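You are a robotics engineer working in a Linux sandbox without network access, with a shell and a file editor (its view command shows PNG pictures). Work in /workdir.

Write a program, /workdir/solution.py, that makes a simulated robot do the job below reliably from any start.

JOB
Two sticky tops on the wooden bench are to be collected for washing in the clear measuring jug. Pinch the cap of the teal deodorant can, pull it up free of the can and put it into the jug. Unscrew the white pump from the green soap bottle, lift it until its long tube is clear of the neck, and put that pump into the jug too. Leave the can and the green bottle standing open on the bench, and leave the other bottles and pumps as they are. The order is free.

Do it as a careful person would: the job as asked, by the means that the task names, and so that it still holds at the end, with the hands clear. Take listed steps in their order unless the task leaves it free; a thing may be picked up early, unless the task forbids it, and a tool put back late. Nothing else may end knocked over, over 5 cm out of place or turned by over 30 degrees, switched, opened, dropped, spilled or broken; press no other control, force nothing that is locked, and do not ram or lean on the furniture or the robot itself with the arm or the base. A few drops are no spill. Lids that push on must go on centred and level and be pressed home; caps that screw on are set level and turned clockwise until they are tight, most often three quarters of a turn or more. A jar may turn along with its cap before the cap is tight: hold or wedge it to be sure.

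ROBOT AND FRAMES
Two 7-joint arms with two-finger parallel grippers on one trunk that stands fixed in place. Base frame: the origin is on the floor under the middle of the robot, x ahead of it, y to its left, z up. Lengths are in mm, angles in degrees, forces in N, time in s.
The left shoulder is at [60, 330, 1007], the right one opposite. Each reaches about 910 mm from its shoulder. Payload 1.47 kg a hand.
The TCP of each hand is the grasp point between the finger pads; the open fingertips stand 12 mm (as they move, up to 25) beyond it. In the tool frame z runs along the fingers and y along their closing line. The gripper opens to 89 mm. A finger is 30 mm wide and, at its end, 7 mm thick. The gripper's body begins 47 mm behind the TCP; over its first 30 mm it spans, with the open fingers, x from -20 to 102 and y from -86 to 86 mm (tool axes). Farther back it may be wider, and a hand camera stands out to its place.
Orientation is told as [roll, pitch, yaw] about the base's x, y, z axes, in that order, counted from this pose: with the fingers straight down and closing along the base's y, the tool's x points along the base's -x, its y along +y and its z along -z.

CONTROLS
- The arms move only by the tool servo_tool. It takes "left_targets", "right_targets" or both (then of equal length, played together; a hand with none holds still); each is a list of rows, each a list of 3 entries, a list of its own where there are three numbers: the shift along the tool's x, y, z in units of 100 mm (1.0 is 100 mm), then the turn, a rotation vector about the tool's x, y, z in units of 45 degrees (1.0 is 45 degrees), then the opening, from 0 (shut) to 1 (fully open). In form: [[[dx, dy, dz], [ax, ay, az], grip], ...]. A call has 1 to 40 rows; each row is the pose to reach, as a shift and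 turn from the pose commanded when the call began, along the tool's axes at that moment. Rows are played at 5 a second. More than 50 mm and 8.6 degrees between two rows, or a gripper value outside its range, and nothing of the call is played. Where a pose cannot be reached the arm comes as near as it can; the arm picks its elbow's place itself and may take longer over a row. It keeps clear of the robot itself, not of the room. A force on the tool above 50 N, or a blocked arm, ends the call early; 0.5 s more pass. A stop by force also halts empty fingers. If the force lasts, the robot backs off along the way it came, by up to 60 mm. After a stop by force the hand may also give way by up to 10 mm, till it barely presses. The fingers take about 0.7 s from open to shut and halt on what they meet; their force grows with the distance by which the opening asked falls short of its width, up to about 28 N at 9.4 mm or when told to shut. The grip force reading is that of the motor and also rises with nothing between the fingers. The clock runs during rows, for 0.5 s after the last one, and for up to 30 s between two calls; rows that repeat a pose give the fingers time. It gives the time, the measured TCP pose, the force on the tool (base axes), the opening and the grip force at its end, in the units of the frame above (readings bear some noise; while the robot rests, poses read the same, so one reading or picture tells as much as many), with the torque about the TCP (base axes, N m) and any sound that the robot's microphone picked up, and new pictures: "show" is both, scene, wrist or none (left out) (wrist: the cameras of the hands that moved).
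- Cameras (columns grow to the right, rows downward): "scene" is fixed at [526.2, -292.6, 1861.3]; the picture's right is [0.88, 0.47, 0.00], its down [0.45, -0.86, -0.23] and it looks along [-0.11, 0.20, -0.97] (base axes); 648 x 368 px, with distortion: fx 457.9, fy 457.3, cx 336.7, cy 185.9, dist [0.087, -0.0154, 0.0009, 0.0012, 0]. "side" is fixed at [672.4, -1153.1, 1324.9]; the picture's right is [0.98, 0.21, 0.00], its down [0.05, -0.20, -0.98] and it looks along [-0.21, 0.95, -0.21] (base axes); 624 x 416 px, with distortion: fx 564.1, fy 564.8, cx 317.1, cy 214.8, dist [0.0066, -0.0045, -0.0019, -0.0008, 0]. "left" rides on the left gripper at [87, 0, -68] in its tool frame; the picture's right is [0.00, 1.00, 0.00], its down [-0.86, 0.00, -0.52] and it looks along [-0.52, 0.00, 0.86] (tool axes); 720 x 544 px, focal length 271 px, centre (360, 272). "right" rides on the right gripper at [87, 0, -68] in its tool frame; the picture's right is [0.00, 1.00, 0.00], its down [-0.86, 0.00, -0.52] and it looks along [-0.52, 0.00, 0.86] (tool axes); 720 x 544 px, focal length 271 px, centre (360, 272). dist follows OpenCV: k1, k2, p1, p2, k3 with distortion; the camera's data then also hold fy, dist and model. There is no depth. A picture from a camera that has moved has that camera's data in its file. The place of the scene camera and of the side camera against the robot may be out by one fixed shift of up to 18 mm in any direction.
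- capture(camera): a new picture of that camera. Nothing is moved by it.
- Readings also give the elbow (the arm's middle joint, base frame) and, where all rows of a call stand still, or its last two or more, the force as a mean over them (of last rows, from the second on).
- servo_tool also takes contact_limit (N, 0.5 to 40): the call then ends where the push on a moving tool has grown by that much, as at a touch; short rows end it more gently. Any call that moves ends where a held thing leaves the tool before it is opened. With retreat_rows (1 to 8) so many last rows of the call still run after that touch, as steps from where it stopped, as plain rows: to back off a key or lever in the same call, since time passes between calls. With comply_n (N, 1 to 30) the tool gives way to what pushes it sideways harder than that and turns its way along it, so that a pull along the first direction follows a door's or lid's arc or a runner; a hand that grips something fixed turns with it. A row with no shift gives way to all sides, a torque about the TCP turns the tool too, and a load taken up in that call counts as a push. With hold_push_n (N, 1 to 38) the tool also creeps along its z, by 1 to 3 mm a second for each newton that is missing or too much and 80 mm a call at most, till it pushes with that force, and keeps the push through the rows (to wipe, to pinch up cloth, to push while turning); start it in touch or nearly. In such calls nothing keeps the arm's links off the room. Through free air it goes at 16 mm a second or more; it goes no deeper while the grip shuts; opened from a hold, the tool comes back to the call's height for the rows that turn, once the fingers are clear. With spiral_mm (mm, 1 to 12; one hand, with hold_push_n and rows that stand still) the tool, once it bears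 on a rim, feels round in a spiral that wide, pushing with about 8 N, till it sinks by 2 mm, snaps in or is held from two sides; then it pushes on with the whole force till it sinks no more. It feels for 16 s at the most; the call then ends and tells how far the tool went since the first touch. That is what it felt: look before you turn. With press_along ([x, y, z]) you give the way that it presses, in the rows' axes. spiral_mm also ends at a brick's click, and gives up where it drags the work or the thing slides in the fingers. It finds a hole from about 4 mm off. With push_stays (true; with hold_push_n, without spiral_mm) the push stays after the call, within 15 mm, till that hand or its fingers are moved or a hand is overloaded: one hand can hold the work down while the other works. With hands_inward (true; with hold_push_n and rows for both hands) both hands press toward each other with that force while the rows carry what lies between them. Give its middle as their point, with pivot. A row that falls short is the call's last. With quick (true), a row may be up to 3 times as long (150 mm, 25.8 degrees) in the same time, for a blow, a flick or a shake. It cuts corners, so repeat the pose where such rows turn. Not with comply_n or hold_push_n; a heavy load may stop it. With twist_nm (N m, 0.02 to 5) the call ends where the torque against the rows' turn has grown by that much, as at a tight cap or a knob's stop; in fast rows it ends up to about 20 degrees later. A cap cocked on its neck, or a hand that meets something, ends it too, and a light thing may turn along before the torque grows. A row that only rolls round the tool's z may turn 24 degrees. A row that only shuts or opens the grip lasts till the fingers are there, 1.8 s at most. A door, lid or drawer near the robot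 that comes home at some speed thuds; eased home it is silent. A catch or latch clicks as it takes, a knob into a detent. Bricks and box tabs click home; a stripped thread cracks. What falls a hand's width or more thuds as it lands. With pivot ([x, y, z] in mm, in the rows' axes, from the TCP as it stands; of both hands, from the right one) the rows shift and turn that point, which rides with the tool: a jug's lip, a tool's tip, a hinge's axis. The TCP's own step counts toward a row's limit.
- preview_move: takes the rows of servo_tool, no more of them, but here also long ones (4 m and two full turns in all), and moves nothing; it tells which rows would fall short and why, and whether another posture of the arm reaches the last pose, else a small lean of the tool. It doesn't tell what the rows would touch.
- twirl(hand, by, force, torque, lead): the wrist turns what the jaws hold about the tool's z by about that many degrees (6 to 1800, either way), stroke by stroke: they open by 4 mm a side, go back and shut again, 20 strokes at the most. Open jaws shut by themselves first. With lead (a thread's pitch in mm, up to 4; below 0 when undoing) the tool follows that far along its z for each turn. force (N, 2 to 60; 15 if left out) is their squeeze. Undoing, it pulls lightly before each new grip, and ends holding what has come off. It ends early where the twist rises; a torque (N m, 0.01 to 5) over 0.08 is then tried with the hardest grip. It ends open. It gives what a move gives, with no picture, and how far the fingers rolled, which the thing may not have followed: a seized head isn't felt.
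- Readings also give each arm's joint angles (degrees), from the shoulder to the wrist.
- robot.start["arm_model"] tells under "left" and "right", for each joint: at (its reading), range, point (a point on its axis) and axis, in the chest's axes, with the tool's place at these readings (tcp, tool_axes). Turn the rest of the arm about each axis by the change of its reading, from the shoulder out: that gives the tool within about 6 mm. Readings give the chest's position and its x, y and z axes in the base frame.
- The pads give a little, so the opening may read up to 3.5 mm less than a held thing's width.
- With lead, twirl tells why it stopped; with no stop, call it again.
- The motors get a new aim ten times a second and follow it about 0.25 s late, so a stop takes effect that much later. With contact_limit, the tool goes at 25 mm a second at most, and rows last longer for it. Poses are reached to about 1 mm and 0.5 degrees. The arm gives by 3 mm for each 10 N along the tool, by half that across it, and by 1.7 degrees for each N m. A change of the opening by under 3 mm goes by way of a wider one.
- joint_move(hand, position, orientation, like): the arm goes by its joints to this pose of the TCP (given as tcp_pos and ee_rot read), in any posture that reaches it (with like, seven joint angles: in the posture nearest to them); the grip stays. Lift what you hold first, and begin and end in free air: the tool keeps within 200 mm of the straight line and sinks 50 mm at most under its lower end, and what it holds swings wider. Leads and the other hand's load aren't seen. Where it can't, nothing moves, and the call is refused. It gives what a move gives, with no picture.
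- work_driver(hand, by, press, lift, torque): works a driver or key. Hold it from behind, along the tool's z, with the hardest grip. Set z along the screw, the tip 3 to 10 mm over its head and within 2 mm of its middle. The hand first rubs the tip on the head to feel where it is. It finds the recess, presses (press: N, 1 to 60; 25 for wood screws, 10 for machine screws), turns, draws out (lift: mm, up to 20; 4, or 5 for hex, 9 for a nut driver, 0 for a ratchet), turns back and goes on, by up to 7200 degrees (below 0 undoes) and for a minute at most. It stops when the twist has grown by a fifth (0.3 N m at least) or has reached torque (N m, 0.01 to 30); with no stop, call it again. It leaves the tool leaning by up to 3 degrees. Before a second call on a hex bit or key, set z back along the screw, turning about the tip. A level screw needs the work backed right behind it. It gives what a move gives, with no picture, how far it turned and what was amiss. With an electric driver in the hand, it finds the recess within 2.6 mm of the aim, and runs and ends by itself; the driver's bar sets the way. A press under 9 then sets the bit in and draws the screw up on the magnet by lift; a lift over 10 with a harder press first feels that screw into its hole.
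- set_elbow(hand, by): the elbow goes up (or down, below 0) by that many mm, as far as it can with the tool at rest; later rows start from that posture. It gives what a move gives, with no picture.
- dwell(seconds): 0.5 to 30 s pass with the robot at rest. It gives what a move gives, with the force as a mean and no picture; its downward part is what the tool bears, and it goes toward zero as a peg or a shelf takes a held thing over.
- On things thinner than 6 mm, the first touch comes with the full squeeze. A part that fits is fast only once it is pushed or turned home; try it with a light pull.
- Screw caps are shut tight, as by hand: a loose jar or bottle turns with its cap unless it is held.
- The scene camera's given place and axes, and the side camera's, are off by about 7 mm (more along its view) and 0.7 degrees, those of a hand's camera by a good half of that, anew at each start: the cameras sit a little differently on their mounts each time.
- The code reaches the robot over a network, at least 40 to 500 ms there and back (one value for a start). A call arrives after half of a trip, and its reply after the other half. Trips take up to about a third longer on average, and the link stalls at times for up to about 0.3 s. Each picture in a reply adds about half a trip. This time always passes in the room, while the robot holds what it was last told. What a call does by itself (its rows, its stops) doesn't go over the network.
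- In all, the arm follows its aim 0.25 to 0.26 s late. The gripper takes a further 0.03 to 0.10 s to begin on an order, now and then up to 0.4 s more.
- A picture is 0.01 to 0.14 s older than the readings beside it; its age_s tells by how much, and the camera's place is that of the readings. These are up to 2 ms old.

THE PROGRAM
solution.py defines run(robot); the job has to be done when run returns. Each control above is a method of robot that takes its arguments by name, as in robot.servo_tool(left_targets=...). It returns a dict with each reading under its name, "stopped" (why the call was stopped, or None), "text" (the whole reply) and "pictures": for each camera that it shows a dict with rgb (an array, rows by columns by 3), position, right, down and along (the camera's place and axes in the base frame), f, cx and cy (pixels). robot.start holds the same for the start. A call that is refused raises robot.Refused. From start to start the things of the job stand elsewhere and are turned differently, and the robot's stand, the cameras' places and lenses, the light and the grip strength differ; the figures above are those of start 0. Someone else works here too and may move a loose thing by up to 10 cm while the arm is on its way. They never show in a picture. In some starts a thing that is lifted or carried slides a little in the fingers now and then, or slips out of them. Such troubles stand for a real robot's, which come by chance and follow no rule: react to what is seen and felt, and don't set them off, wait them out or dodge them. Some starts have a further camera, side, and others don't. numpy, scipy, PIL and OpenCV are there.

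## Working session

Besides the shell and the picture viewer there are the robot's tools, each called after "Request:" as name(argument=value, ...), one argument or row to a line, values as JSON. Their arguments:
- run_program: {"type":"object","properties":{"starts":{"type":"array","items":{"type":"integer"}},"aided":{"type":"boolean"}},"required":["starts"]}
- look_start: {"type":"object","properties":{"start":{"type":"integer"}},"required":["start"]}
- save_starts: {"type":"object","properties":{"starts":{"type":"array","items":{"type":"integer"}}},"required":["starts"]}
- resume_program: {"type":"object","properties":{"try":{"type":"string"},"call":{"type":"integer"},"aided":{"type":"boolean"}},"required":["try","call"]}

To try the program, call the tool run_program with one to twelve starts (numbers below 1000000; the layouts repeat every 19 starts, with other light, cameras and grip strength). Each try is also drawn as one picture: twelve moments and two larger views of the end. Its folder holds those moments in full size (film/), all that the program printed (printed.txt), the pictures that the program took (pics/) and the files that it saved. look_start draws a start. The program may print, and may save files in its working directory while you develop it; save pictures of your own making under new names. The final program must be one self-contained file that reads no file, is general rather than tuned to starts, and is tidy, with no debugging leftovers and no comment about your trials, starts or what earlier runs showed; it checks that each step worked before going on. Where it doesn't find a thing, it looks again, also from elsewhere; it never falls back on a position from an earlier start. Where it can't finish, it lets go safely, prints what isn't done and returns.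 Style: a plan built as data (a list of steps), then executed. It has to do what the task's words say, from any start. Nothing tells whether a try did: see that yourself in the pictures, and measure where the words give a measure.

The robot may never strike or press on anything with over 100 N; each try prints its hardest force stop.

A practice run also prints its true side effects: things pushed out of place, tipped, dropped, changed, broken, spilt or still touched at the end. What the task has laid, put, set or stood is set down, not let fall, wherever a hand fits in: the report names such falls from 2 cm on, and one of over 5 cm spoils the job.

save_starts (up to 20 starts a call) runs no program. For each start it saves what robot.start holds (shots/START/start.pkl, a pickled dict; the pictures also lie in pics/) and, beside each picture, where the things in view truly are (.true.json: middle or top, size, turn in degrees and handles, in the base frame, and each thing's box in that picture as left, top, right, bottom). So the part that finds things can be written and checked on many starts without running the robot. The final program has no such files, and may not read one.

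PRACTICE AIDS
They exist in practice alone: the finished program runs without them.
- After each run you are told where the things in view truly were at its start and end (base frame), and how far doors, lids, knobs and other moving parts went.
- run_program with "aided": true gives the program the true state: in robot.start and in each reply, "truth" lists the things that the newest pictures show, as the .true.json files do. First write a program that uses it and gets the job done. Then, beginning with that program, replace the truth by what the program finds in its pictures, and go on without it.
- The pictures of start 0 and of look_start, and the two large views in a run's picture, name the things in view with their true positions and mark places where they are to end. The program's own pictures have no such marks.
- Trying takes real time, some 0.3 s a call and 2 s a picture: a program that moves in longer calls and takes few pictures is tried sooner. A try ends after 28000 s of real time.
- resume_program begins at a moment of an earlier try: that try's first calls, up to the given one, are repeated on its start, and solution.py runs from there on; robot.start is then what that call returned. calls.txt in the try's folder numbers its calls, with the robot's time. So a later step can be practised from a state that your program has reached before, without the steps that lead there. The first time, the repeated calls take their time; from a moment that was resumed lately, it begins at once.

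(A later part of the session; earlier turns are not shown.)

View /workdir/v/a.png

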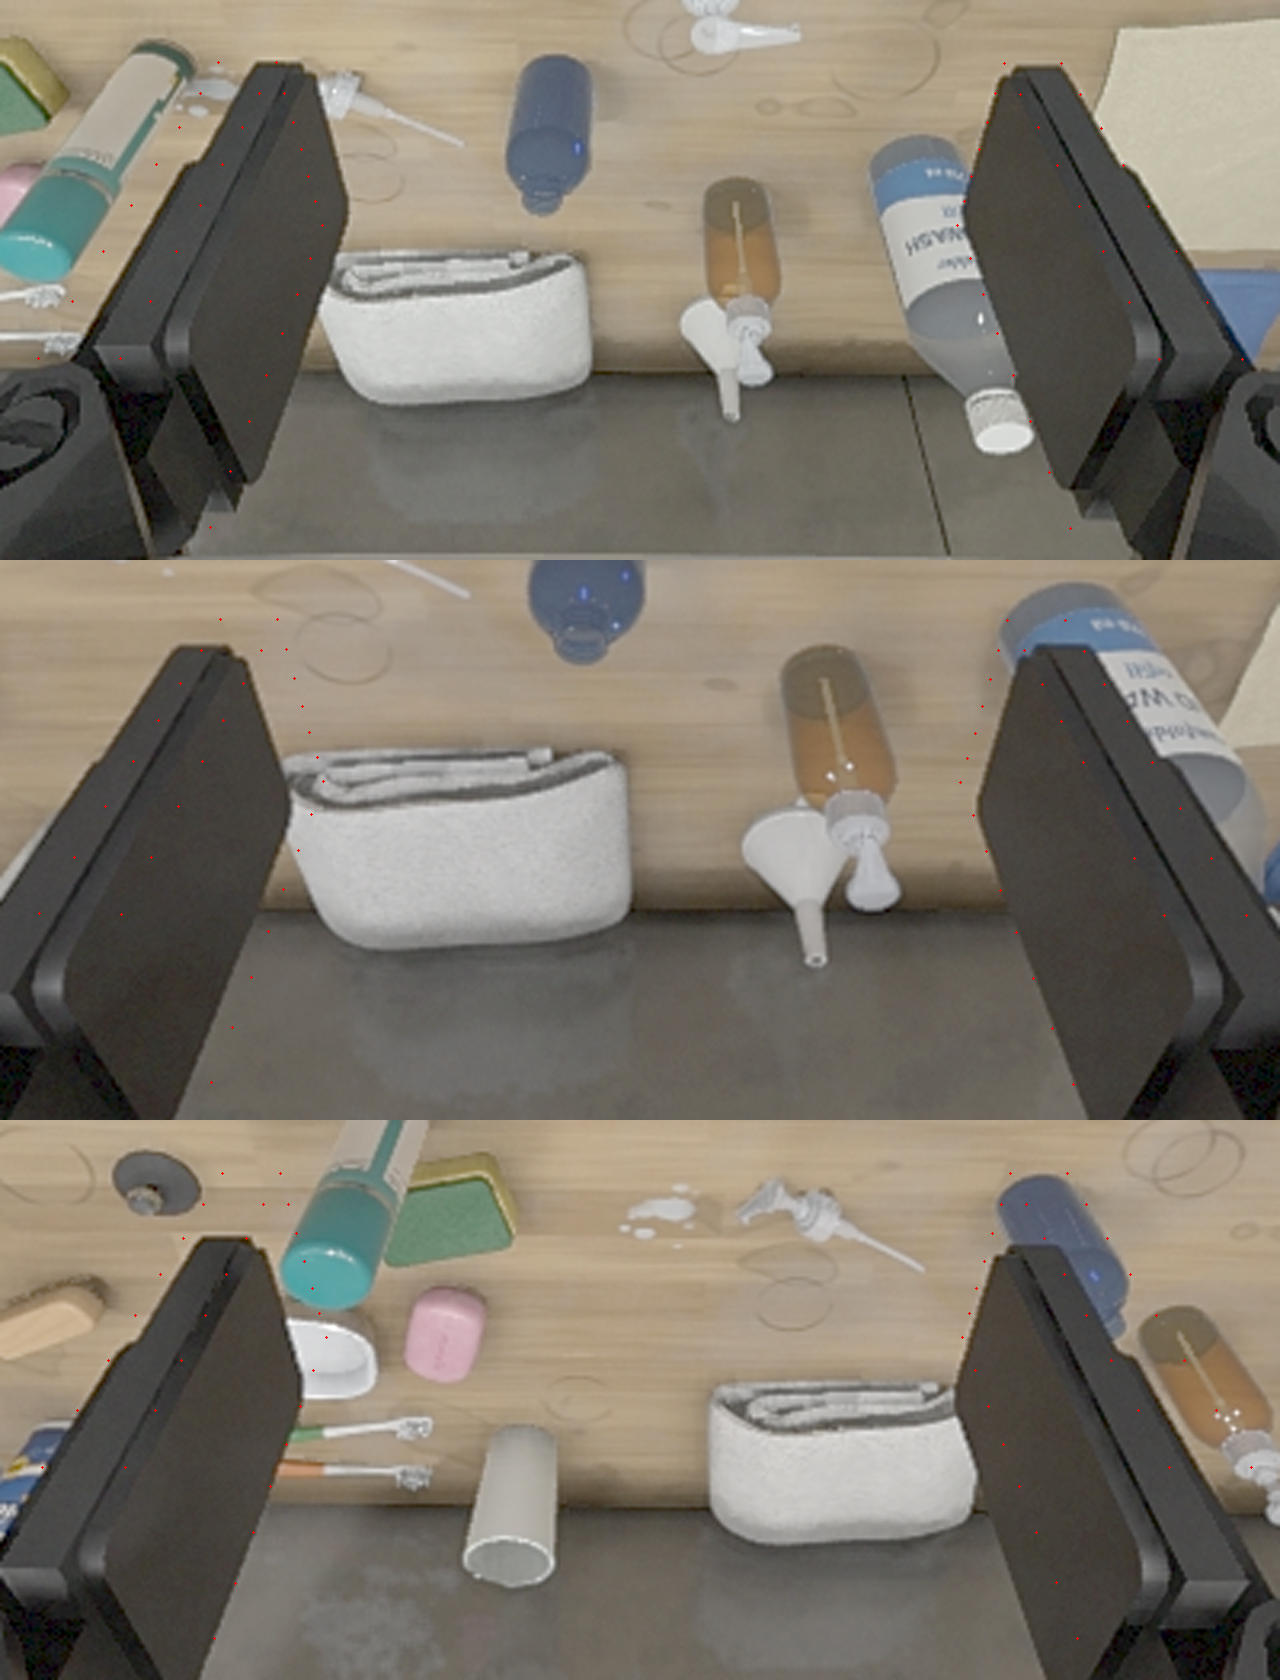

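```bash
cd /workdir && ls && cat src/a_geom.py src/b_rig.py
```

```text
exp.py
kin.py
lib0.py
ov.py
pics
pv.py
runs
sheet.py
shots
solution.py
src
start0
tplan.py
tsight.py
v
"""Collect the deodorant cap and the soap pump in the measuring jug.

One hand holds the can or the bottle on the bench from the side while the other takes
the top off and lowers it into the jug. Things are found with the two hand cameras, and
every hold is chosen with a sphere model of the arms. Lengths in mm, angles in degrees.
"""
from collections import namedtuple

import cv2
import numpy as np
from scipy.optimize import minimize
from scipy.spatial.transform import Rotation

HANDS = ("left", "right")
OTHER = {"left": "right", "right": "left"}
SIDE = {"left": 1.0, "right": -1.0}
UP = np.array([0.0, 0.0, 1.0])
FULL_OPEN = 89.0

# Sizes of the things; heights are in the base frame.
BENCH = 850.0
CLUTTER_TOP = BENCH + 34
JUG_RIM, JUG_FLOOR, JUG_RADIUS, JUG_FOOT_RADIUS = BENCH + 145, BENCH + 4, 58.0, 49.0
CAP_BOTTOM, CAP_TOP, CAN_RADIUS = BENCH + 123, BENCH + 166, 24.0
BOTTLE_SHOULDER, BOTTLE_NECK, BOTTLE_RADIUS = BENCH + 76, BENCH + 111, 29.0
PUMP_TOP, COLLAR_WIDTH, NOZZLE_REACH = BENCH + 147, 32.0, 45.0
COLLAR_GRIP = BENCH + 125
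TUBE_BELOW_TCP = 118.0
THREAD_LEAD = 4.0

Pose = namedtuple("Pose", "p R")


class Setback(Exception):
    """A step did not give what it should have."""


# ---------------------------------------------------------------- geometry

TOOL_DOWN = np.diag([-1.0, 1.0, -1.0])


def heading(angle):
    """Level unit vector at this angle from the base's x."""
    a = np.radians(angle)
    return np.array([np.cos(a), np.sin(a), 0.0])


def bearing(vector):
    return np.degrees(np.arctan2(vector[1], vector[0]))


def wrap(angle):
    return (angle + 180.0) % 360.0 - 180.0


def at(xy, z):
    return np.array([xy[0], xy[1], z], float)


def apart(a, b):
    return float(np.hypot(a[0] - b[0], a[1] - b[1]))


def turn(axis, angle):
    """Rotation matrix about a unit axis."""
    x, y, z = axis
    k = np.array([[0, -z, y], [z, 0, -x], [-y, x, 0]])
    a = np.radians(angle)
    return np.eye(3) + np.sin(a) * k + (1 - np.cos(a)) * (k @ k)


def turn_between(first, second):
    """Rotation vector from one orientation to another, in the axes of the first."""
    return Rotation.from_matrix(first.T @ second).as_rotvec(degrees=True)


def facing(azimuth, dip, roll=0.0):
    """Tool axes with the fingers toward azimuth and dip below level; roll 0 is camera on top."""
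    d = np.radians(dip)
    z = heading(azimuth) * np.cos(d) - UP * np.sin(d)
    x = heading(azimuth) * np.sin(d) + UP * np.cos(d)
    return np.column_stack([x, np.cross(z, x), z]) @ turn(UP, roll)


def shifted(pose, shift):
    return Pose(pose.p + shift, pose.R)


def between(first, second, share):
    spin = Rotation.from_rotvec(share * turn_between(first.R, second.R), degrees=True)
    return Pose(first.p + share * (second.p - first.p), first.R @ spin.as_matrix())


def steps_between(first, second, length, angle):
    return int(max(1, np.ceil(np.linalg.norm(second.p - first.p) / length),
                   np.ceil(np.linalg.norm(turn_between(first.R, second.R)) / angle)))


# ---------------------------------------------------------------- model of the robot

def hand_spheres(pose, width):
    """Spheres (x, y, z, radius) that cover fingers, linkage, body, camera and wrist."""
    tip = 25 - 13 * (width / FULL_OPEN) ** 3
    rows = [(0, 0, -70, 25), (0, 0, -132, 44), (0, 0, -165, 50), (0, 0, -203, 45), (0, 0, -240, 48),
            (-35, 0, -95, 23), (95, 0, -83, 22), (74, 0, -102, 11), (56, 0, -118, 11)]
    for s in (-1, 1):
        rows += [(x, s * (width / 2 + 5), tip - back, 9) for x in (-7, 7) for back in (8, 22, 36)]
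        rows += [(0, s * (width / 2 + 8), tip - 48, 14), (0, s * (width * 0.41 + 26), tip - 62, 14),
                 (0, s * (width * 0.32 + 44), tip - 76, 15), (0, s * 50, -76, 15),
                 (0, s * 28, -70, 25), (0, s * 16, -100, 37)]
    rows = np.array(rows, float)
    rows[:, :3] = rows[:, :3] @ pose.R.T + pose.p
    return rows


def chain(points, radius, count):
    """Spheres along a broken line."""
    share = np.linspace(0, 1, count)[:, None]
    centres = np.vstack([a + share * (b - a) for a, b in zip(points, points[1:])])
    return np.column_stack([centres, np.full(len(centres), radius)])


def sphere_gap(first, second):
    distance = np.linalg.norm(first[:, None, :3] - second[None, :, :3], axis=2)
    return float((distance - first[:, None, 3] - second[None, :, 3]).min())


def post_gap(spheres, posts):
    """Least room between spheres and upright cylinders (x, y, radius, top)."""
    if not len(posts):
        return np.inf
    posts = np.asarray(posts, float)
    out = np.linalg.norm(spheres[:, None, :2] - posts[None, :, :2], axis=2) - posts[:, 2]
    above = spheres[:, None, 2] - posts[:, 3]
    distance = np.where((out > 0) & (above > 0), np.hypot(out, above), np.maximum(out, above))
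    return float((distance - spheres[:, None, 3]).min())


def lowest(spheres):
    return float((spheres[:, 2] - spheres[:, 3]).min())


class Arm:
    """Kinematics of one arm, from the model that the robot gives at the start."""
    LIMIT_MARGIN = 6.0
    LEAST_ELBOW_BEND = 36.0

    def __init__(self, model, chest, chest_axes):
        axes = np.array(chest_axes, float)
        self.zero = np.array(model["at"], float)
        self.low, self.high = (np.array(model["range"], float) + [self.LIMIT_MARGIN, -self.LIMIT_MARGIN]).T
        self.low[3] = self.LEAST_ELBOW_BEND
        self.points = np.array(model["point"]) @ axes + chest
        self.axes = np.array(model["axis"]) @ axes
        self.axes /= np.linalg.norm(self.axes, axis=1)[:, None]
        self.tool = Pose(np.array(model["tcp"]) @ axes + chest, (np.array(model["tool_axes"]) @ axes).T)
        self.shoulder = self.points[0]

    def forward(self, q):
        """Tool pose, joint points and joint axes at the joint angles q."""
        rot, shift = np.eye(3), np.zeros(3)
        points, axes = np.empty((7, 3)), np.empty((7, 3))
        for i in range(7):
            points[i], axes[i] = rot @ self.points[i] + shift, rot @ self.axes[i]
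            rot = rot @ turn(self.axes[i], q[i] - self.zero[i])
            shift = points[i] - rot @ self.points[i]
        return Pose(rot @ self.tool.p + shift, rot @ self.tool.R), points, axes

    def solve(self, pose, q):
        """Joint angles near q that give the pose, or None."""
        q = np.array(q, float)
        for _ in range(35):
            now, points, axes = self.forward(q)
            error = np.r_[(pose.p - now.p) / 300, np.radians(now.R @ turn_between(now.R, pose.R))]
            if np.linalg.norm(error) < 2e-3:
                return q
            jacobian = np.vstack([np.cross(axes, now.p - points).T / 300, axes.T])
            step = np.degrees(jacobian.T @ np.linalg.solve(jacobian @ jacobian.T + 1e-3 * np.eye(6), error))
            q = np.clip(q + step * min(1.0, 25 / np.abs(step).max()), self.low, self.high)
        return None

    def follow(self, q, poses):
        """Joint angles along straight lines through the poses, or None where the arm can't follow."""
        track = [np.array(q, float)]
        last = self.forward(q)[0]
        for pose in poses:
            count = steps_between(last, pose, 60, 20)
            for k in range(1, count + 1):
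                q = self.solve(between(last, pose, k / count), track[-1])
                if q is None or np.abs(q - track[-1]).max() > 40:
                    return None
                track.append(q)
            last = pose
        return track

    def postures(self, pose):
        """Elbow-up joint angles for the pose, one for each way of bending the wrist."""
        wrist = pose.p - 247 * pose.R[:, 2]
        swing = self.axes[0][2] * bearing(wrist - self.shoulder)
        level = abs(pose.R[2, 2]) < 0.5
        wrists = ([(-100, 90, 140), (100, 90, -140), (0, -40, 0)] if level
                  else [(0, 70, 0), (0, 70, 120), (0, 70, -120)])
        found = []
        for seed in wrists:
            q = self.solve(pose, [swing, 25, 0, 100, *seed])
            if q is not None and all(np.abs(q - known).max() > 30 for known in found):
                found.append(q)
        return found

    def link_spheres(self, q):
        _, points, axes = self.forward(q)
        elbow, wrist = points[3], points[5]
        bend = wrist + axes[4] * np.dot(elbow - wrist, axes[4])
        return np.vstack([chain([points[0], elbow], 62, 6), chain([bend, wrist], 56, 8), [[*wrist, 66]]])

    def spheres(self, q, width):
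        return np.vstack([hand_spheres(self.forward(q)[0], width), self.link_spheres(q)])


# ---------------------------------------------------------------- moving the robot

class Rig:
    """The robot with its latest readings and the poses last commanded."""

    def __init__(self, robot):
        self.robot = robot
        self.reading = dict(robot.start)
        self.arms = {hand: Arm(robot.start["arm_model"][hand], np.array(robot.start["chest position"]),
                               robot.start["chest axes"]) for hand in HANDS}
        self.aim = {hand: self.pose(hand) for hand in HANDS}
        self.opening = {hand: FULL_OPEN for hand in HANDS}

    def call(self, control, **arguments):
        try:
            reply = getattr(self.robot, control)(**arguments)
        except self.robot.Refused as refusal:
            raise Setback(f"{control} was refused ({refusal})") from None
        self.reading.update(reply)
        return reply

    def pose(self, hand):
        rot = Rotation.from_euler("xyz", self.reading[f"{hand}_ee_rot"], degrees=True).as_matrix()
        return Pose(np.array(self.reading[f"{hand}_tcp_pos"], float), rot @ TOOL_DOWN)

    def joints(self, hand):
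        return np.array(self.reading[f"{hand}_joint angles"], float)

    def width(self, hand):
        return float(self.reading[f"{hand}_grip_width"])

    def force(self, hand):
        return np.array(self.reading[f"{hand}_contact_force"], float)

    def spheres(self, hand):
        return np.vstack([hand_spheres(self.pose(hand), self.width(hand)),
                          self.arms[hand].link_spheres(self.joints(hand))])

    def grips(self, hand, width, slack=5.0):
        return self.opening[hand] == 0 and abs(self.width(hand) - width) < slack

    def play(self, hand, poses, **options):
        """Play poses as rows; True if the hand got to the last one."""
        for first in range(0, len(poses), 40):
            start, part = self.aim[hand], poses[first:first + 40]
            rows = [[(start.R.T @ (pose.p - start.p) / 100).tolist(),
                     (turn_between(start.R, pose.R) / 45).tolist(), self.opening[hand] / FULL_OPEN]
                    for pose in part]
            reply = self.call("servo_tool", **{f"{hand}_targets": rows}, **options)
            now = self.pose(hand)
            if reply["stopped"] or steps_between(now, part[-1], 7, 4) > 1:
                self.aim[hand] = now
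                return False
            self.aim[hand] = part[-1]
        return True

    def move(self, hand, *goals, pace=30.0, rest=0, **options):
        """Straight lines through the goals, pace mm a row, then rest rows standing still."""
        poses, last = [], self.aim[hand]
        for goal in goals:
            count = steps_between(last, goal, pace, 7.5)
            poses += [between(last, goal, k / count) for k in range(1, count + 1)]
            last = goal
        return self.play(hand, poses + [last] * rest, **options)

    def reach(self, hand, *goals, **options):
        if not self.move(hand, *goals, **options):
            raise Setback(f"the {hand} hand was stopped on its way ({self.reading['stopped'] or 'fell short'})")

    def shift(self, hand, shift, **options):
        return self.move(hand, shifted(self.aim[hand], shift), **options)

    def roll(self, hand, angle, rise=0.0, pace=20.0, rest=0):
        """Roll about the tool's z, anticlockwise as seen from behind the hand."""
        start, count = self.aim[hand], int(max(1, np.ceil(abs(angle) / pace)))
        poses = [Pose(start.p + UP * rise * k / count, start.R @ turn(UP, -angle * k / count))
                 for k in range(1, count + 1)]
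        return self.play(hand, poses + poses[-1:] * rest)

    def grip(self, hand, opening):
        self.opening[hand] = float(opening)
        self.play(hand, [self.aim[hand]] * 4)

    def swing(self, hand, pose, q):
        """Go by the joints to the pose, in the posture q."""
        angles = Rotation.from_matrix(pose.R @ TOOL_DOWN).as_euler("xyz", degrees=True)
        reply = self.call("joint_move", hand=hand, position=pose.p.tolist(), orientation=angles.tolist(),
                          like=[float(a) for a in q])
        if reply["stopped"] or steps_between(self.pose(hand), pose, 7, 4) > 1:
            self.aim[hand] = self.pose(hand)
            raise Setback(f"the {hand} arm did not get to its new posture ({reply['stopped']})")
        self.aim[hand] = pose
```

```bash
cd /workdir && cat src/c_sight.py src/d_plan.py
```

```text
# ---------------------------------------------------------------- finding things in pictures

Spot = namedtuple("Spot", "xy angle")
Shape = namedtuple("Shape", "colour foot top foot_radius top_radius has_foot least_score")
SHAPES = {
    "can": Shape("teal", CAP_BOTTOM + 3, CAP_TOP - 2, CAN_RADIUS, CAN_RADIUS - 0.5, False, 0.45),
    "bottle": Shape("green", BENCH + 2, BOTTLE_SHOULDER + 5, BOTTLE_RADIUS, BOTTLE_RADIUS, True, 0.4),
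    "jug": Shape("grey", BENCH, JUG_RIM, JUG_FOOT_RADIUS, JUG_RADIUS, True, 0.3),
}
WORK_AREA = ((300.0, 840.0), (-540.0, 400.0))


def ramp(values, low, high):
    return np.clip((values - low) / (high - low), 0, 1).astype(np.float32)


def grid(x_range, y_range, pitch):
    x, y = np.meshgrid(np.arange(x_range[0], x_range[1] + 0.1, pitch), np.arange(y_range[0], y_range[1] + 0.1, pitch))
    return np.column_stack([x.ravel(), y.ravel()])


def grid_around(xy, reach, pitch):
    return grid((xy[0] - reach, xy[0] + reach), (xy[1] - reach, xy[1] + reach), pitch)


class View:
    """A hand camera's picture as maps of colour from 0 to 1, and of where the robot isn't in the way."""

    def __init__(self, picture, robot_spheres):
        self.position = np.array(picture["position"], float)
        self.axes = np.array([picture["right"], picture["down"], picture["along"]], float)
        self.focal, self.centre = float(picture["f"]), np.array([picture["cx"], picture["cy"]], float) - 0.5
        self.rgb = cv2.GaussianBlur(np.asarray(picture["rgb"], np.float32), (0, 0), 0.8)
        self.maps = {"open": self.unhidden(robot_spheres)}
        self.maps.update(self.colours())

    def rays(self, pixels):
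        flat = (np.asarray(pixels, float) - self.centre) / self.focal
        rays = np.concatenate([flat, np.ones_like(flat[..., :1])], axis=-1) @ self.axes
        return rays / np.linalg.norm(rays, axis=-1, keepdims=True)

    def on_level(self, pixels, height):
        rays = self.rays(pixels)
        return self.position + rays * ((height - self.position[2]) / np.minimum(rays[..., 2:], -1e-3))

    def project(self, points):
        local = (points - self.position) @ self.axes.T
        return self.centre + self.focal * local[..., :2] / np.maximum(local[..., 2:], 1e-3)

    def coarse_pixels(self):
        rows, columns = self.rgb.shape[:2]
        return np.stack(np.meshgrid(np.arange(0, columns, 4), np.arange(0, rows, 4)), axis=-1) + 1.5

    def unhidden(self, spheres):
        toward = spheres[:, :3] - self.position
        distance = np.linalg.norm(toward, axis=1)
        outside = distance > spheres[:, 3] + 12
        edge = np.sqrt(distance[outside] ** 2 - spheres[outside, 3] ** 2)
        hidden = (self.rays(self.coarse_pixels()) @ toward[outside].T > edge).any(axis=-1)
        return cv2.resize((~hidden).astype(np.float32), self.rgb.shape[1::-1])

    def colours(self):
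        total = self.rgb.sum(axis=2) + 12
        red, green, blue = np.moveaxis(self.rgb, 2, 0) / total
        warmth = red - blue
        (x_low, x_high), (y_low, y_high) = WORK_AREA
        spots = self.on_level(self.coarse_pixels(), BENCH)
        bench = ((spots[..., 0] > x_low + 60) & (spots[..., 0] < x_high) & (spots[..., 1] > y_low)
                 & (spots[..., 1] < y_high) & (self.maps["open"][::4, ::4] > 0.5))
        bench = bench if bench.any() else np.ones_like(bench)
        wood = max(float(np.percentile(warmth[::4, ::4][bench], 70)), 0.08)
        light = float(np.median(total[::4, ::4][bench]))
        plain = 1 - ramp(np.maximum(green - (red + blue) / 2, blue - red - 0.04), 0.04, 0.09)
        pale = ramp(warmth / wood, 0.85, 0.3) * plain
        return {
            "teal": ramp(np.minimum(green, blue) - red, 0.03, 0.15) * ramp(green - blue, -0.12, -0.06),
            "green": ramp(green - np.maximum(red, blue), -0.01, 0.07) * ramp(blue - red, 0.2, 0.12),
            "grey": pale * ramp(total / light, 0.3, 0.55),
            "white": ramp(warmth / wood, 0.55, 0.25) * plain * ramp(total / light, 0.7, 1.1),
            "wood": ramp(warmth / wood, 0.3, 0.6) * plain,
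        }

    def sample(self, name, points):
        """Values of a map where the points appear; 0 outside the picture."""
        pixels = np.clip(self.project(points), -5, 5000).astype(np.float32)
        flat = pixels.reshape(-1, pixels.shape[-2], 2)
        return cv2.remap(self.maps[name], flat[..., 0], flat[..., 1], cv2.INTER_LINEAR).reshape(pixels.shape[:-1])

    def share(self, name, points):
        """Mean of a map over those of the points that are in sight, or None if few are."""
        seen = self.sample("open", points)
        return float((self.sample(name, points) * seen).sum() / seen.sum()) if seen.mean() > 0.3 else None


def outline(view, shape, centres, grow):
    """Points on the outline of the shape, grown by so many mm, at each of the centres."""
    toward = view.position[:2] - centres
    flare = (shape.top_radius - shape.foot_radius) / (shape.top - shape.foot)
    level_radius = shape.foot_radius + flare * (view.position[2] - shape.foot)
    graze = np.arccos(np.clip(level_radius / (np.linalg.norm(toward, axis=1) + 1e-6), -1, 1))[:, None]
    side = np.linspace(0.05, 0.95, 8)
    top_arc = graze + np.linspace(0.03, 0.97, 18) * (2 * np.pi - 2 * graze)
    foot_arc = graze * np.linspace(-0.9, 0.9, 10 if shape.has_foot else 0)
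    angles = np.hstack([graze + 0 * side, 0 * side - graze, top_arc, foot_arc])
    angles += np.arctan2(toward[:, 1], toward[:, 0])[:, None]
    rise = np.r_[side, side, np.ones(top_arc.shape[1]), np.zeros(foot_arc.shape[1])]
    radius = shape.foot_radius + rise * (shape.top_radius - shape.foot_radius) + grow
    height = shape.foot + rise * (shape.top - shape.foot) + 0.7 * grow * (1.0 * (rise == 1) - (rise == 0))
    return np.stack([centres[:, :1] + radius * np.cos(angles), centres[:, 1:] + radius * np.sin(angles),
                     np.broadcast_to(height, angles.shape)], axis=-1)


def outline_fit(view, shape, centres, band):
    """How sharply the colour ends at the outline, summed over its visible share, and that share."""
    inner, outer = outline(view, shape, centres, -band), outline(view, shape, centres, band)
    seen = view.sample("open", inner) * view.sample("open", outer)
    step = view.sample(shape.colour, inner) - view.sample(shape.colour, outer)
    return (step * seen).mean(axis=1), seen.mean(axis=1)


def joint_fit(views, shape, centres, band):
    fits = [outline_fit(view, shape, centres, band) for view in views]
    return sum(fit for fit, _ in fits) / (sum(seen for _, seen in fits) + 0.2)


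def pointing(views, colour, xy, marks, hidden=None):
    """The direction in which marks (reach, height) round an axis best show the colour."""
    angles = np.arange(-180.0, 180.0, 3.0)
    points = np.array([[at(xy, z) + reach * heading(a) for reach, z in marks] for a in angles])
    score = np.zeros(len(angles))
    for view in views:
        seen = view.sample("open", points) * (1 if hidden is None else ~hidden(view, points))
        score += ((view.sample(colour, points) - 0.45) * seen).mean(axis=1)
    score = sum(np.roll(score, k) for k in (-1, 0, 1))
    return float(angles[np.argmax(score)])


def handle_direction(views, xy):
    def before_the_jug(view, points):
        hull = cv2.convexHull(view.project(outline(view, SHAPES["jug"], xy[None], 2.0)[0]).astype(np.float32))
        inside = [cv2.pointPolygonTest(hull, (float(u), float(v)), False) > 0
                  for u, v in view.project(points).reshape(-1, 2)]
        return np.reshape(inside, points.shape[:-1])

    marks = ([(reach, JUG_RIM - 13) for reach in (68, 76, 84, 92)] + [(96, JUG_RIM - d) for d in range(25, 115, 14)]
             + [(-63, JUG_RIM - 1), (-66, JUG_RIM - 1)])
    return pointing(views, "grey", xy, marks, before_the_jug)


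def nozzle_direction(views, xy):
    return pointing(views, "white", xy, [(reach, PUMP_TOP - 2) for reach in range(18, 42, 4)])


def locate(name, views, near=None):
    """Where the thing stands, searched within 15 cm of near or all over the bench; None if not seen."""
    shape = SHAPES[name]
    centres = grid(*WORK_AREA, 7.0) if near is None else grid_around(near, 150.0, 5.0)
    score = joint_fit(views, shape, centres, 7.0)
    if score.max() < shape.least_score:
        return None
    rough = centres[np.argmax(score)]

    def clearness(view):
        fit, seen = outline_fit(view, shape, grid_around(rough, 9.0, 3.0), 5.0)
        return max(fit.max(), 0) * seen.mean() / np.linalg.norm(at(rough, shape.top) - view.position)

    best = max(views, key=clearness)
    band = max(1.5, 1.3 * np.linalg.norm(at(rough, shape.top) - best.position) / best.focal)
    centres = grid_around(rough, 14.0, 0.7)
    xy = centres[np.argmax(sum(outline_fit(best, shape, centres, k * band)[0] for k in (1, 2.5)))]
    if name == "can":
        return Spot(xy, 0.0)
    return Spot(xy, handle_direction(views, xy) if name == "jug" else nozzle_direction([best], xy))


# ---------------------------------------------------------------- choosing holds

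Hold = namedtuple("Hold", "holder grasp q_high slide top q_top room")
STAND_OFF = 50.0
SWING_HEIGHT = BENCH + 285
PINCH_OPENING, COLLAR_OPENING = 70.0, 52.0


def jug_posts(jug):
    centre, handle = at(jug.xy, 0), heading(jug.angle)
    return [(*jug.xy, JUG_RADIUS + 1, JUG_RIM), (*(centre - 55 * handle)[:2], 18, JUG_RIM),
            (*(centre + 72 * handle)[:2], 11, JUG_RIM - 6), (*(centre + 92 * handle)[:2], 11, JUG_RIM - 12)]


def bottle_posts(bottle):
    spots = [at(bottle.xy, 0) + reach * heading(bottle.angle) for reach in (0, 20, NOZZLE_REACH - 8)]
    return [(*bottle.xy, BOTTLE_RADIUS, BOTTLE_NECK)] + [(*p[:2], r, PUMP_TOP) for p, r in zip(spots, (16, 10, 8))]


def can_posts(can):
    return [(*can.xy, CAN_RADIUS, CAP_TOP)]


def side_grasp(xy, height, azimuth, dip):
    """The thing's axis lies between the front halves of the pads."""
    rot = facing(azimuth, dip)
    return Pose(at(xy, height) - 11 * rot[:, 2], rot)


def stand_off(grasp):
    return shifted(grasp, -STAND_OFF * heading(bearing(grasp.R[:, 2])))


def raised(pose, height):
    return Pose(at(pose.p, height), pose.R)


def cap_grasp(xy, rot):
    return Pose(at(xy, CAP_TOP - 16) - 10 * rot[:, 2], rot)


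def above_cap(grasp):
    """The way out with the cap: straight up till it is off, then up and back along the hand."""
    clear = shifted(grasp, 45 * UP)
    return [clear, shifted(clear, 20 * UP - 45 * grasp.R[:, 2])]


def track_room(arm, track, width, posts):
    """Least room between an arm along a track and the posts, the bench and the things lying on it."""
    return min(min(post_gap(arm.spheres(q, width), posts), lowest(arm.link_spheres(q)) - CLUTTER_TOP + 15)
               for q in track)


def side_holds(arm, xy, slide, stances, posts):
    """Side grasps of a standing thing as (room, grasp), the roomiest first."""
    found = []
    outward = bearing(at(xy, 0) - arm.shoulder)
    for azimuth in np.arange(-100, 101, 10):
        if abs(wrap(azimuth - outward)) > 115:
            continue
        for height, dip in stances:
            grasp = side_grasp(xy, height, azimuth, dip)
            poses = [grasp, between(grasp, stand_off(grasp), 0.5), stand_off(grasp), shifted(grasp, slide)]
            found.append((min(post_gap(hand_spheres(pose, FULL_OPEN), posts) for pose in poses), grasp))
    return sorted(found, key=lambda entry: -entry[0])


def holder_posture(arm, grasp, slide, posts):
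    """The best way down to a side grasp as (room, joints up high, joints when holding), or None."""
    best = None
    for q in arm.postures(grasp):
        out = arm.follow(q, [stand_off(grasp), raised(stand_off(grasp), SWING_HEIGHT)])
        along = arm.follow(q, [shifted(grasp, slide)])
        if out is None or along is None:
            continue
        track = np.array(out + along)
        spare = min((track - arm.low).min(), (arm.high - track).min())
        straight_wrist = np.abs(track[:, 5]).min() < 15
        room = min(track_room(arm, track, FULL_OPEN, posts), 12 + 2 * spare)
        if not straight_wrist and (best is None or room > best[0]):
            best = (room, out[-1], along[-1])
    return best


def cap_takes(arm, xy, posts):
    """Ways to pinch the cap as (room, grasp, joints above it, swept spheres)."""
    found = []
    outward = bearing(at(xy, 0) - arm.shoulder)
    for dip, swerve in [(90, s) for s in (0, -30, 30, -60, 60)] + [(d, s) for d in (70, 55, 42) for s in (0, -20, 20)]:
        grasp = cap_grasp(xy, facing(outward + swerve, dip))
        for q in arm.postures(grasp)[:1]:
            track = arm.follow(q, above_cap(grasp))
            if track is not None and min(q[5] for q in track) > 10:
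                swept = np.vstack([arm.spheres(q, PINCH_OPENING) for q in track])
                found.append((post_gap(swept, posts), grasp, track[-1], swept))
    return found


def collar_takes(arm, xy, nozzle, posts):
    """Ways to grip the collar, the nozzle between the fingers and half a turn left in the wrist."""
    found = []
    for skew in (0, -14, 14):
        for azimuth in (nozzle + skew, nozzle + skew + 180):
            grasp = Pose(at(xy, COLLAR_GRIP), facing(azimuth, 90))
            stroke = [Pose(grasp.p, turn(UP, a) @ grasp.R) for a in (90, 180)]
            for q in arm.postures(grasp):
                up, around = arm.follow(q, [shifted(grasp, 155 * UP)]), arm.follow(q, stroke)
                if up is not None and around is not None:
                    swept = np.vstack([arm.spheres(q, COLLAR_OPENING) for q in up + around])
                    found.append((post_gap(swept, posts), grasp, up[-1], swept))
        if found:
            break
    return found


def choose_hold(arms, holder, xy, slide, stances, takes, posts):
    """The pair of a side grasp and a grasp of the top that leaves most room, or None."""
    enough = 22.0
    tops = takes(arms[OTHER[holder]], at(xy, 0) + slide)
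    pairs = []
    for room, grasp in side_holds(arms[holder], xy, slide, stances, posts) if tops else []:
        hand = hand_spheres(shifted(grasp, slide), 2 * CAN_RADIUS)
        pairs += [(min(room, top[0], sphere_gap(hand, top[3]) + 10), room, grasp, top) for top in tops if room > 3]
    best, postures = None, {}
    for bound, _, grasp, top in sorted(pairs, key=lambda pair: -min(pair[0], enough) - 0.01 * min(pair[1], 80)):
        if bound < 3 or (best and best.room >= min(bound, enough) - 1):
            break
        if id(grasp) not in postures:
            postures[id(grasp)] = holder_posture(arms[holder], grasp, slide, posts)
        if postures[id(grasp)]:
            room, q_high, q_holding = postures[id(grasp)]
            room = min(bound, room, sphere_gap(arms[holder].link_spheres(q_holding), top[3]) - 5)
            if room > 3 and (best is None or room > best.room):
                best = Hold(holder, grasp, q_high, slide, top[1], top[2], room)
    return best
```

```bash
cd /workdir && cat tplan.py tsight.py sheet.py pv.py ov.py; cat lib0.py exp.py
```

```text
import pickle,json,time,sys
exec(open('src/a_geom.py').read()+open('src/b_rig.py').read()+open('src/d_plan.py').read())
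np.set_printoptions(precision=0,suppress=True,linewidth=200)
Spot=namedtuple('Spot','xy angle')
def truth(i):
    T={}
    for c in('scene','left','right','side'):
        for o in json.load(open(f'shots/{i}/pics/000_{c}.true.json'))['things']: T.setdefault(o['name'],o)
    J=T['measuring jug']
    return Spot(np.array(T['deodorant can']['centre'][:2]),0),Spot(np.array(T['soap bottle']['centre'][:2]),90),Spot(np.array(J['centre'][:2])-14.6*heading(J['yaw'])[:2],J['yaw'])
s=pickle.load(open('shots/0/start.pkl','rb'))
arms={h:Arm(s['arm_model'][h],np.array(s['chest position']),s['chest axes']) for h in HANDS}
def show(h):
    if h is None: return 'None'
    z=h.grasp.R[:,2]; t=h.top.R
    return f'az {bearing(z):.0f} z {h.grasp.p[2]:.0f} room {h.room:.0f} q {h.q_high} top x {bearing(t[:,0]):.0f} dip {np.degrees(np.arcsin(min(1,-t[2,2]))):.0f} {h.q_top}'
if __name__=='__main__':
  for i in range(19):
    can,bo,jug=truth(i); t=time.time()
    P=jug_posts(jug)+bottle_posts(bo)
    h=choose_hold(arms,'right',can.xy,np.zeros(3),[(938,4),(925,14)],lambda a,xy:cap_takes(a,xy,P),P)
    print(i,'can',show(h),f'{time.time()-t:.1f}s'); t=time.time()
    P=jug_posts(jug)+can_posts(can)
    h=choose_hold(arms,'right',bo.xy,np.zeros(3),[(909,4)],lambda a,xy:collar_takes(a,xy,90,P),P)
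    print('   bot',show(h),f'{time.time()-t:.1f}s')
import pickle,json,time,sys
exec(open('src/a_geom.py').read()+open('src/b_rig.py').read()+open('src/c_sight.py').read())
from sheet import sheet
np.set_printoptions(precision=1,suppress=True,linewidth=200)
def truth(i):
    T={}
    for c in('scene','left','right'):
        for o in json.load(open(f'shots/{i}/pics/000_{c}.true.json'))['things']: T.setdefault(o['name'],o)
    J=T['measuring jug']
    return dict(can=Spot(np.array(T['deodorant can']['centre'][:2]),0),bottle=Spot(np.array(T['soap bottle']['centre'][:2]),90),jug=Spot(np.array(J['centre'][:2])-14.6*heading(J['yaw'])[:2],J['yaw']))
class Rb: pass
def views(i):
    r=Rb(); r.start=pickle.load(open(f'shots/{i}/start.pkl','rb')); rig=Rig(r)
    S=np.vstack([rig.spheres(h) for h in HANDS])
    return [View(r.start['pictures'][h],S) for h in HANDS]
def maps(v):
    m=v.maps; a=(np.dstack([m['grey'],m['green'],m['teal']])*255*(0.35+.65*m['open'][...,None])).astype(np.uint8); a[...,:]=np.maximum(a,(40*(1-m['open'][...,None])).astype(np.uint8))
    return a
if __name__=='__main__':
  for i in [int(a) for a in sys.argv[1:]] or range(19):
    t=time.time(); V=views(i); T=truth(i); out=[]
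    for n in SHAPES:
        s=locate(n,V); C=grid(*WORK_AREA,7.); sc=joint_fit(V,SHAPES[n],C,7.); far=np.linalg.norm(C-T[n].xy,axis=1)>50
        out.append(f"{n} {'None' if s is None else str(s.xy-T[n].xy)+' %d'%wrap(s.angle-T[n].angle)} sc {sc[~far].max():.2f}/{sc[far].max():.2f}")
    print(i,' | '.join(out),f'{time.time()-t:.1f}s')
import pickle,sys,cv2,numpy as np
def sheet(ims,cols,fn):
    h=max(i.shape[0] for i in ims); w=max(i.shape[1] for i in ims)
    rows=(len(ims)+cols-1)//cols
    S=np.zeros((rows*h,cols*w,3),np.uint8)
    for k,i in enumerate(ims): S[k//cols*h:k//cols*h+i.shape[0],k%cols*w:k%cols*w+i.shape[1]]=i
    cv2.imwrite(fn,S[...,::-1])
if __name__=='__main__':
    cam=sys.argv[1]; ids=[int(a) for a in sys.argv[3:]]
    ims=[]
    for i in ids:
        s=pickle.load(open(f'shots/{i}/start.pkl','rb'))
        if cam not in s['pictures']: continue
        im=s['pictures'][cam]['rgb'].copy(); cv2.putText(im,str(i),(5,25),0,0.9,(255,255,0),2); ims.append(im)
    sheet(ims,3,sys.argv[2])
import cv2,glob,sys
from sheet import sheet
d=sys.argv[1]; sc=float(sys.argv[2]); cols=int(sys.argv[3]); f=[]
for a in sys.argv[4:]: f+=sorted(glob.glob(f'runs/{d}*/pics/{a}*.png') if not a.startswith('film') else glob.glob(f'runs/{d}*/{a}*'))
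ims=[]
for a in f:
    im=cv2.resize(cv2.imread(a)[...,::-1],None,fx=sc,fy=sc,interpolation=cv2.INTER_AREA); cv2.putText(im,a.split('/')[-1][:-4],(3,14),0,.5,(255,255,0),1); ims.append(im)
sheet(ims,cols,'v/a.png'); print(len(f))
import json,cv2,numpy as np
def load(fn):
    c=json.load(open(fn+'.json')); c={k:np.array(v) if isinstance(v,list) else v for k,v in c.items()}; c['rgb']=cv2.imread(fn+'.png')[...,::-1].copy(); return c
def proj(c,P):
    d=np.asarray(P,float)-c['position']; z=d@c['along']; return np.stack([c['cx']+c['f']*(d@c['right'])/z,c['cy']+c['f']*(d@c['down'])/z],-1)
def circ(xy,z,r,n=48):
    a=np.linspace(0,2*np.pi,n,endpoint=False); return np.c_[xy[0]+r*np.cos(a),xy[1]+r*np.sin(a),np.full(n,z)]
def draw(c,pts,box,k):
    x0,y0,x1,y1=box; im=cv2.resize((255*(c['rgb'][y0:y1,x0:x1]/255.)**.7).astype(np.uint8),None,fx=k,fy=k,interpolation=cv2.INTER_CUBIC)
    for P in pts:
        for u in proj(c,P): cv2.circle(im,(int((u[0]-x0)*k),int((u[1]-y0)*k)),1,(255,0,0),-1)
    return im
import numpy as np, cv2, pickle
from scipy.spatial.transform import Rotation as Rot
R0=np.diag([-1.,1,-1])
def rpy2R(r): return Rot.from_euler('xyz',r,degrees=True).as_matrix()@R0
def R2rpy(R): return Rot.from_matrix(R@R0).as_euler('xyz',degrees=True)
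def down(yaw): return rpy2R([0,0,yaw])
def sideR(az,pitch,up=True):
    a,p=np.radians([az,pitch]); z=np.array([np.cos(a)*np.cos(p),np.sin(a)*np.cos(p),-np.sin(p)])
    x=np.array([np.cos(a)*np.sin(p),np.sin(a)*np.sin(p),np.cos(p)])*(1 if up else -1)
    return np.c_[x,np.cross(z,x),z]
class B:
    def __init__(s,robot):
        s.r=robot; s.last=dict(robot.start); s.g={h:min(1,s.last[h+'_grip_width']/88.7) for h in('left','right')}
        s.cmd={h:s.meas(h) for h in('left','right')}
        s.truth={}; s.upd(robot.start); s.n=0; s.log=[]
    def upd(s,o):
        s.last.update(o)
        t=o.get('truth')
        if t:
            s.tl=t
            for k in t[::-1]: s.truth[k['name']]=k
        return o
    def pose(s,h): return s.cmd[h]
    def sync(s,h,p,R):
        m,M=s.meas(h)
        ok=not s.last['stopped'] and np.linalg.norm(m-p)<6
        s.cmd[h]=(p,R) if ok else (m,M)
    def meas(s,h): return np.array(s.last[h+'_tcp_pos'],float),rpy2R(s.last[h+'_ee_rot'])
    def say(s,tag,h):
        L=s.last; o='left' if h=='right' else 'right'
        f=lambda v,n=0:','.join(f'{a:.{n}f}' for a in v)
        print(tag,h[0],'p',f(L[h+'_tcp_pos'],1),'r',f(L[h+'_ee_rot']),'F',f(L[h+'_contact_force'],1),'M',f(L[h+'_moment'],2),'w',L[h+'_grip_width'],L[h+'_gripper_force'],'q',f(L[h+'_joint angles']),'|',f(L[o+'_contact_force']),f(L[o+'_moment'],2),L[o+'_grip_width'],'STOP '+str(L['stopped']) if L['stopped'] else '')
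        ex=[l for l in L['text'].split('\n') if not l.startswith(('left','right','time_s','chest'))]
        if ex: print('     ',ex)
    def go(s,h,p=None,R=None,g=None,step=30,ang=8,tag='go',**kw):
        for _ in range(4):
            p0,Ra=s.pose(h); pp=p0 if p is None else np.array(p,float); RR=Ra if R is None else R
            d=Ra.T@(pp-p0); rv=Rot.from_matrix(Ra.T@RR).as_rotvec(degrees=True)
            n=int(max(1,np.ceil(np.linalg.norm(d)/step),np.ceil(np.linalg.norm(rv)/ang)))
            if g is not None: s.g[h]=g
            rows=[[(d*k/n/100).tolist(),(rv*k/n/45).tolist(),s.g[h]] for k in range(1,min(n,40)+1)]
            s.upd(s.r.servo_tool(**{h+'_targets':rows},**kw)); s.say(tag,h)
            f=min(n,40)/n; s.sync(h,p0+f*(pp-p0),Ra@Rot.from_rotvec(f*rv,degrees=True).as_matrix())
            if n<=40 or s.last['stopped']: break
        return s.last
    def rel(s,h,d=(0,0,0),rv=(0,0,0),n=1,g=None,hold=0,tag='rel',**kw):
        if g is not None: s.g[h]=g
        d=np.array(d,float); rv=np.array(rv,float)
        rows=[[(d*k/n/100).tolist(),(rv*k/n/45).tolist(),s.g[h]] for k in list(range(1,n+1))+[n]*hold]
        s.upd(s.r.servo_tool(**{h+'_targets':rows},**kw)); s.say(tag,h)
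        p0,Ra=s.cmd[h]; s.sync(h,p0+Ra@d,Ra@Rot.from_rotvec(rv,degrees=True).as_matrix()); return s.last
    def jm(s,h,p,R,like=None):
        kw={} if like is None else {'like':[float(a) for a in like]}
        s.upd(s.r.joint_move(hand=h,position=[float(a) for a in p],orientation=R2rpy(R).tolist(),**kw)); s.say('jm',h); s.sync(h,np.array(p,float),R)
    def cap(s,c):
        o=s.upd(s.r.capture(camera=c)); return o['pictures'][c]
    def T(s,*names):
        for n in names:
          for k in s.tl:
            if k['name']==n and k['centre'][0]<640 or k['name']==n and 'soap' not in n and 'pump' not in n: print('   T',*[b for a,b in k.items() if a not in('box','size','handles','axis','moves','shut_open')])
def run(robot):
    b=B(robot)
    c=np.array(b.truth['lid']['centre']); J=b.truth['measuring jug']; a=np.radians(J['yaw']); jug=np.array(J['centre'][:2])-15*np.array([np.cos(a),np.sin(a)])
    N=('lid','deodorant can')
    R=sideR(85,10); z=R[:,2]; g=np.array([c[0],c[1],925])-12*z
    b.jm('right',g-70*z+[0,0,170],R,like=[8,40,-39,82,94,116,-133])
    b.go('right',g-70*z,R); b.cap('right')
    b.go('right',g,R,contact_limit=6)
    b.rel('right',g=0,hold=2); b.cap('right')
    L=sideR(-45,45); z=L[:,2]; g=np.array([c[0],c[1],1004])-12*z
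    b.go('left',[350,30,1200],down(90))
    b.jm('left',g+[-30,30,110],L,like=[43,40,3,52,-3,37,1]); b.cap('left')
    b.go('left',g+[0,0,50],L,g=.8); b.cap('left')
    b.go('left',g,L,contact_limit=6); b.cap('left'); b.cap('side')
    b.rel('left',g=0,hold=2); b.cap('left')
    for k in range(1,9):
        b.go('left',g+[0,0,3*k],L)
    b.cap('right'); b.T(*N)
    b.go('left',g+[0,0,70],L); b.cap('right'); b.cap('left'); b.T(*N)
    b.rel('right',g=1); b.rel('right',d=[0,0,-70],n=3)
    b.go('right',b.pose('right')[0]+[0,0,170])
    b.go('left',[jug[0],jug[1],1100],sideR(-45,90)); b.cap('left'); b.cap('side')
    b.go('left',[jug[0],jug[1],1000]); b.cap('left')
    b.go('left',[jug[0],jug[1],930],contact_limit=3); b.cap('left'); b.cap('side'); b.T(*N)
    b.rel('left',d=[0,0,-6])
    b.rel('left',g=.62,hold=3); b.cap('left'); b.T(*N,'measuring jug')
    b.rel('left',d=[0,0,-120],n=6); b.cap('left'); b.T(*N,'measuring jug')
```

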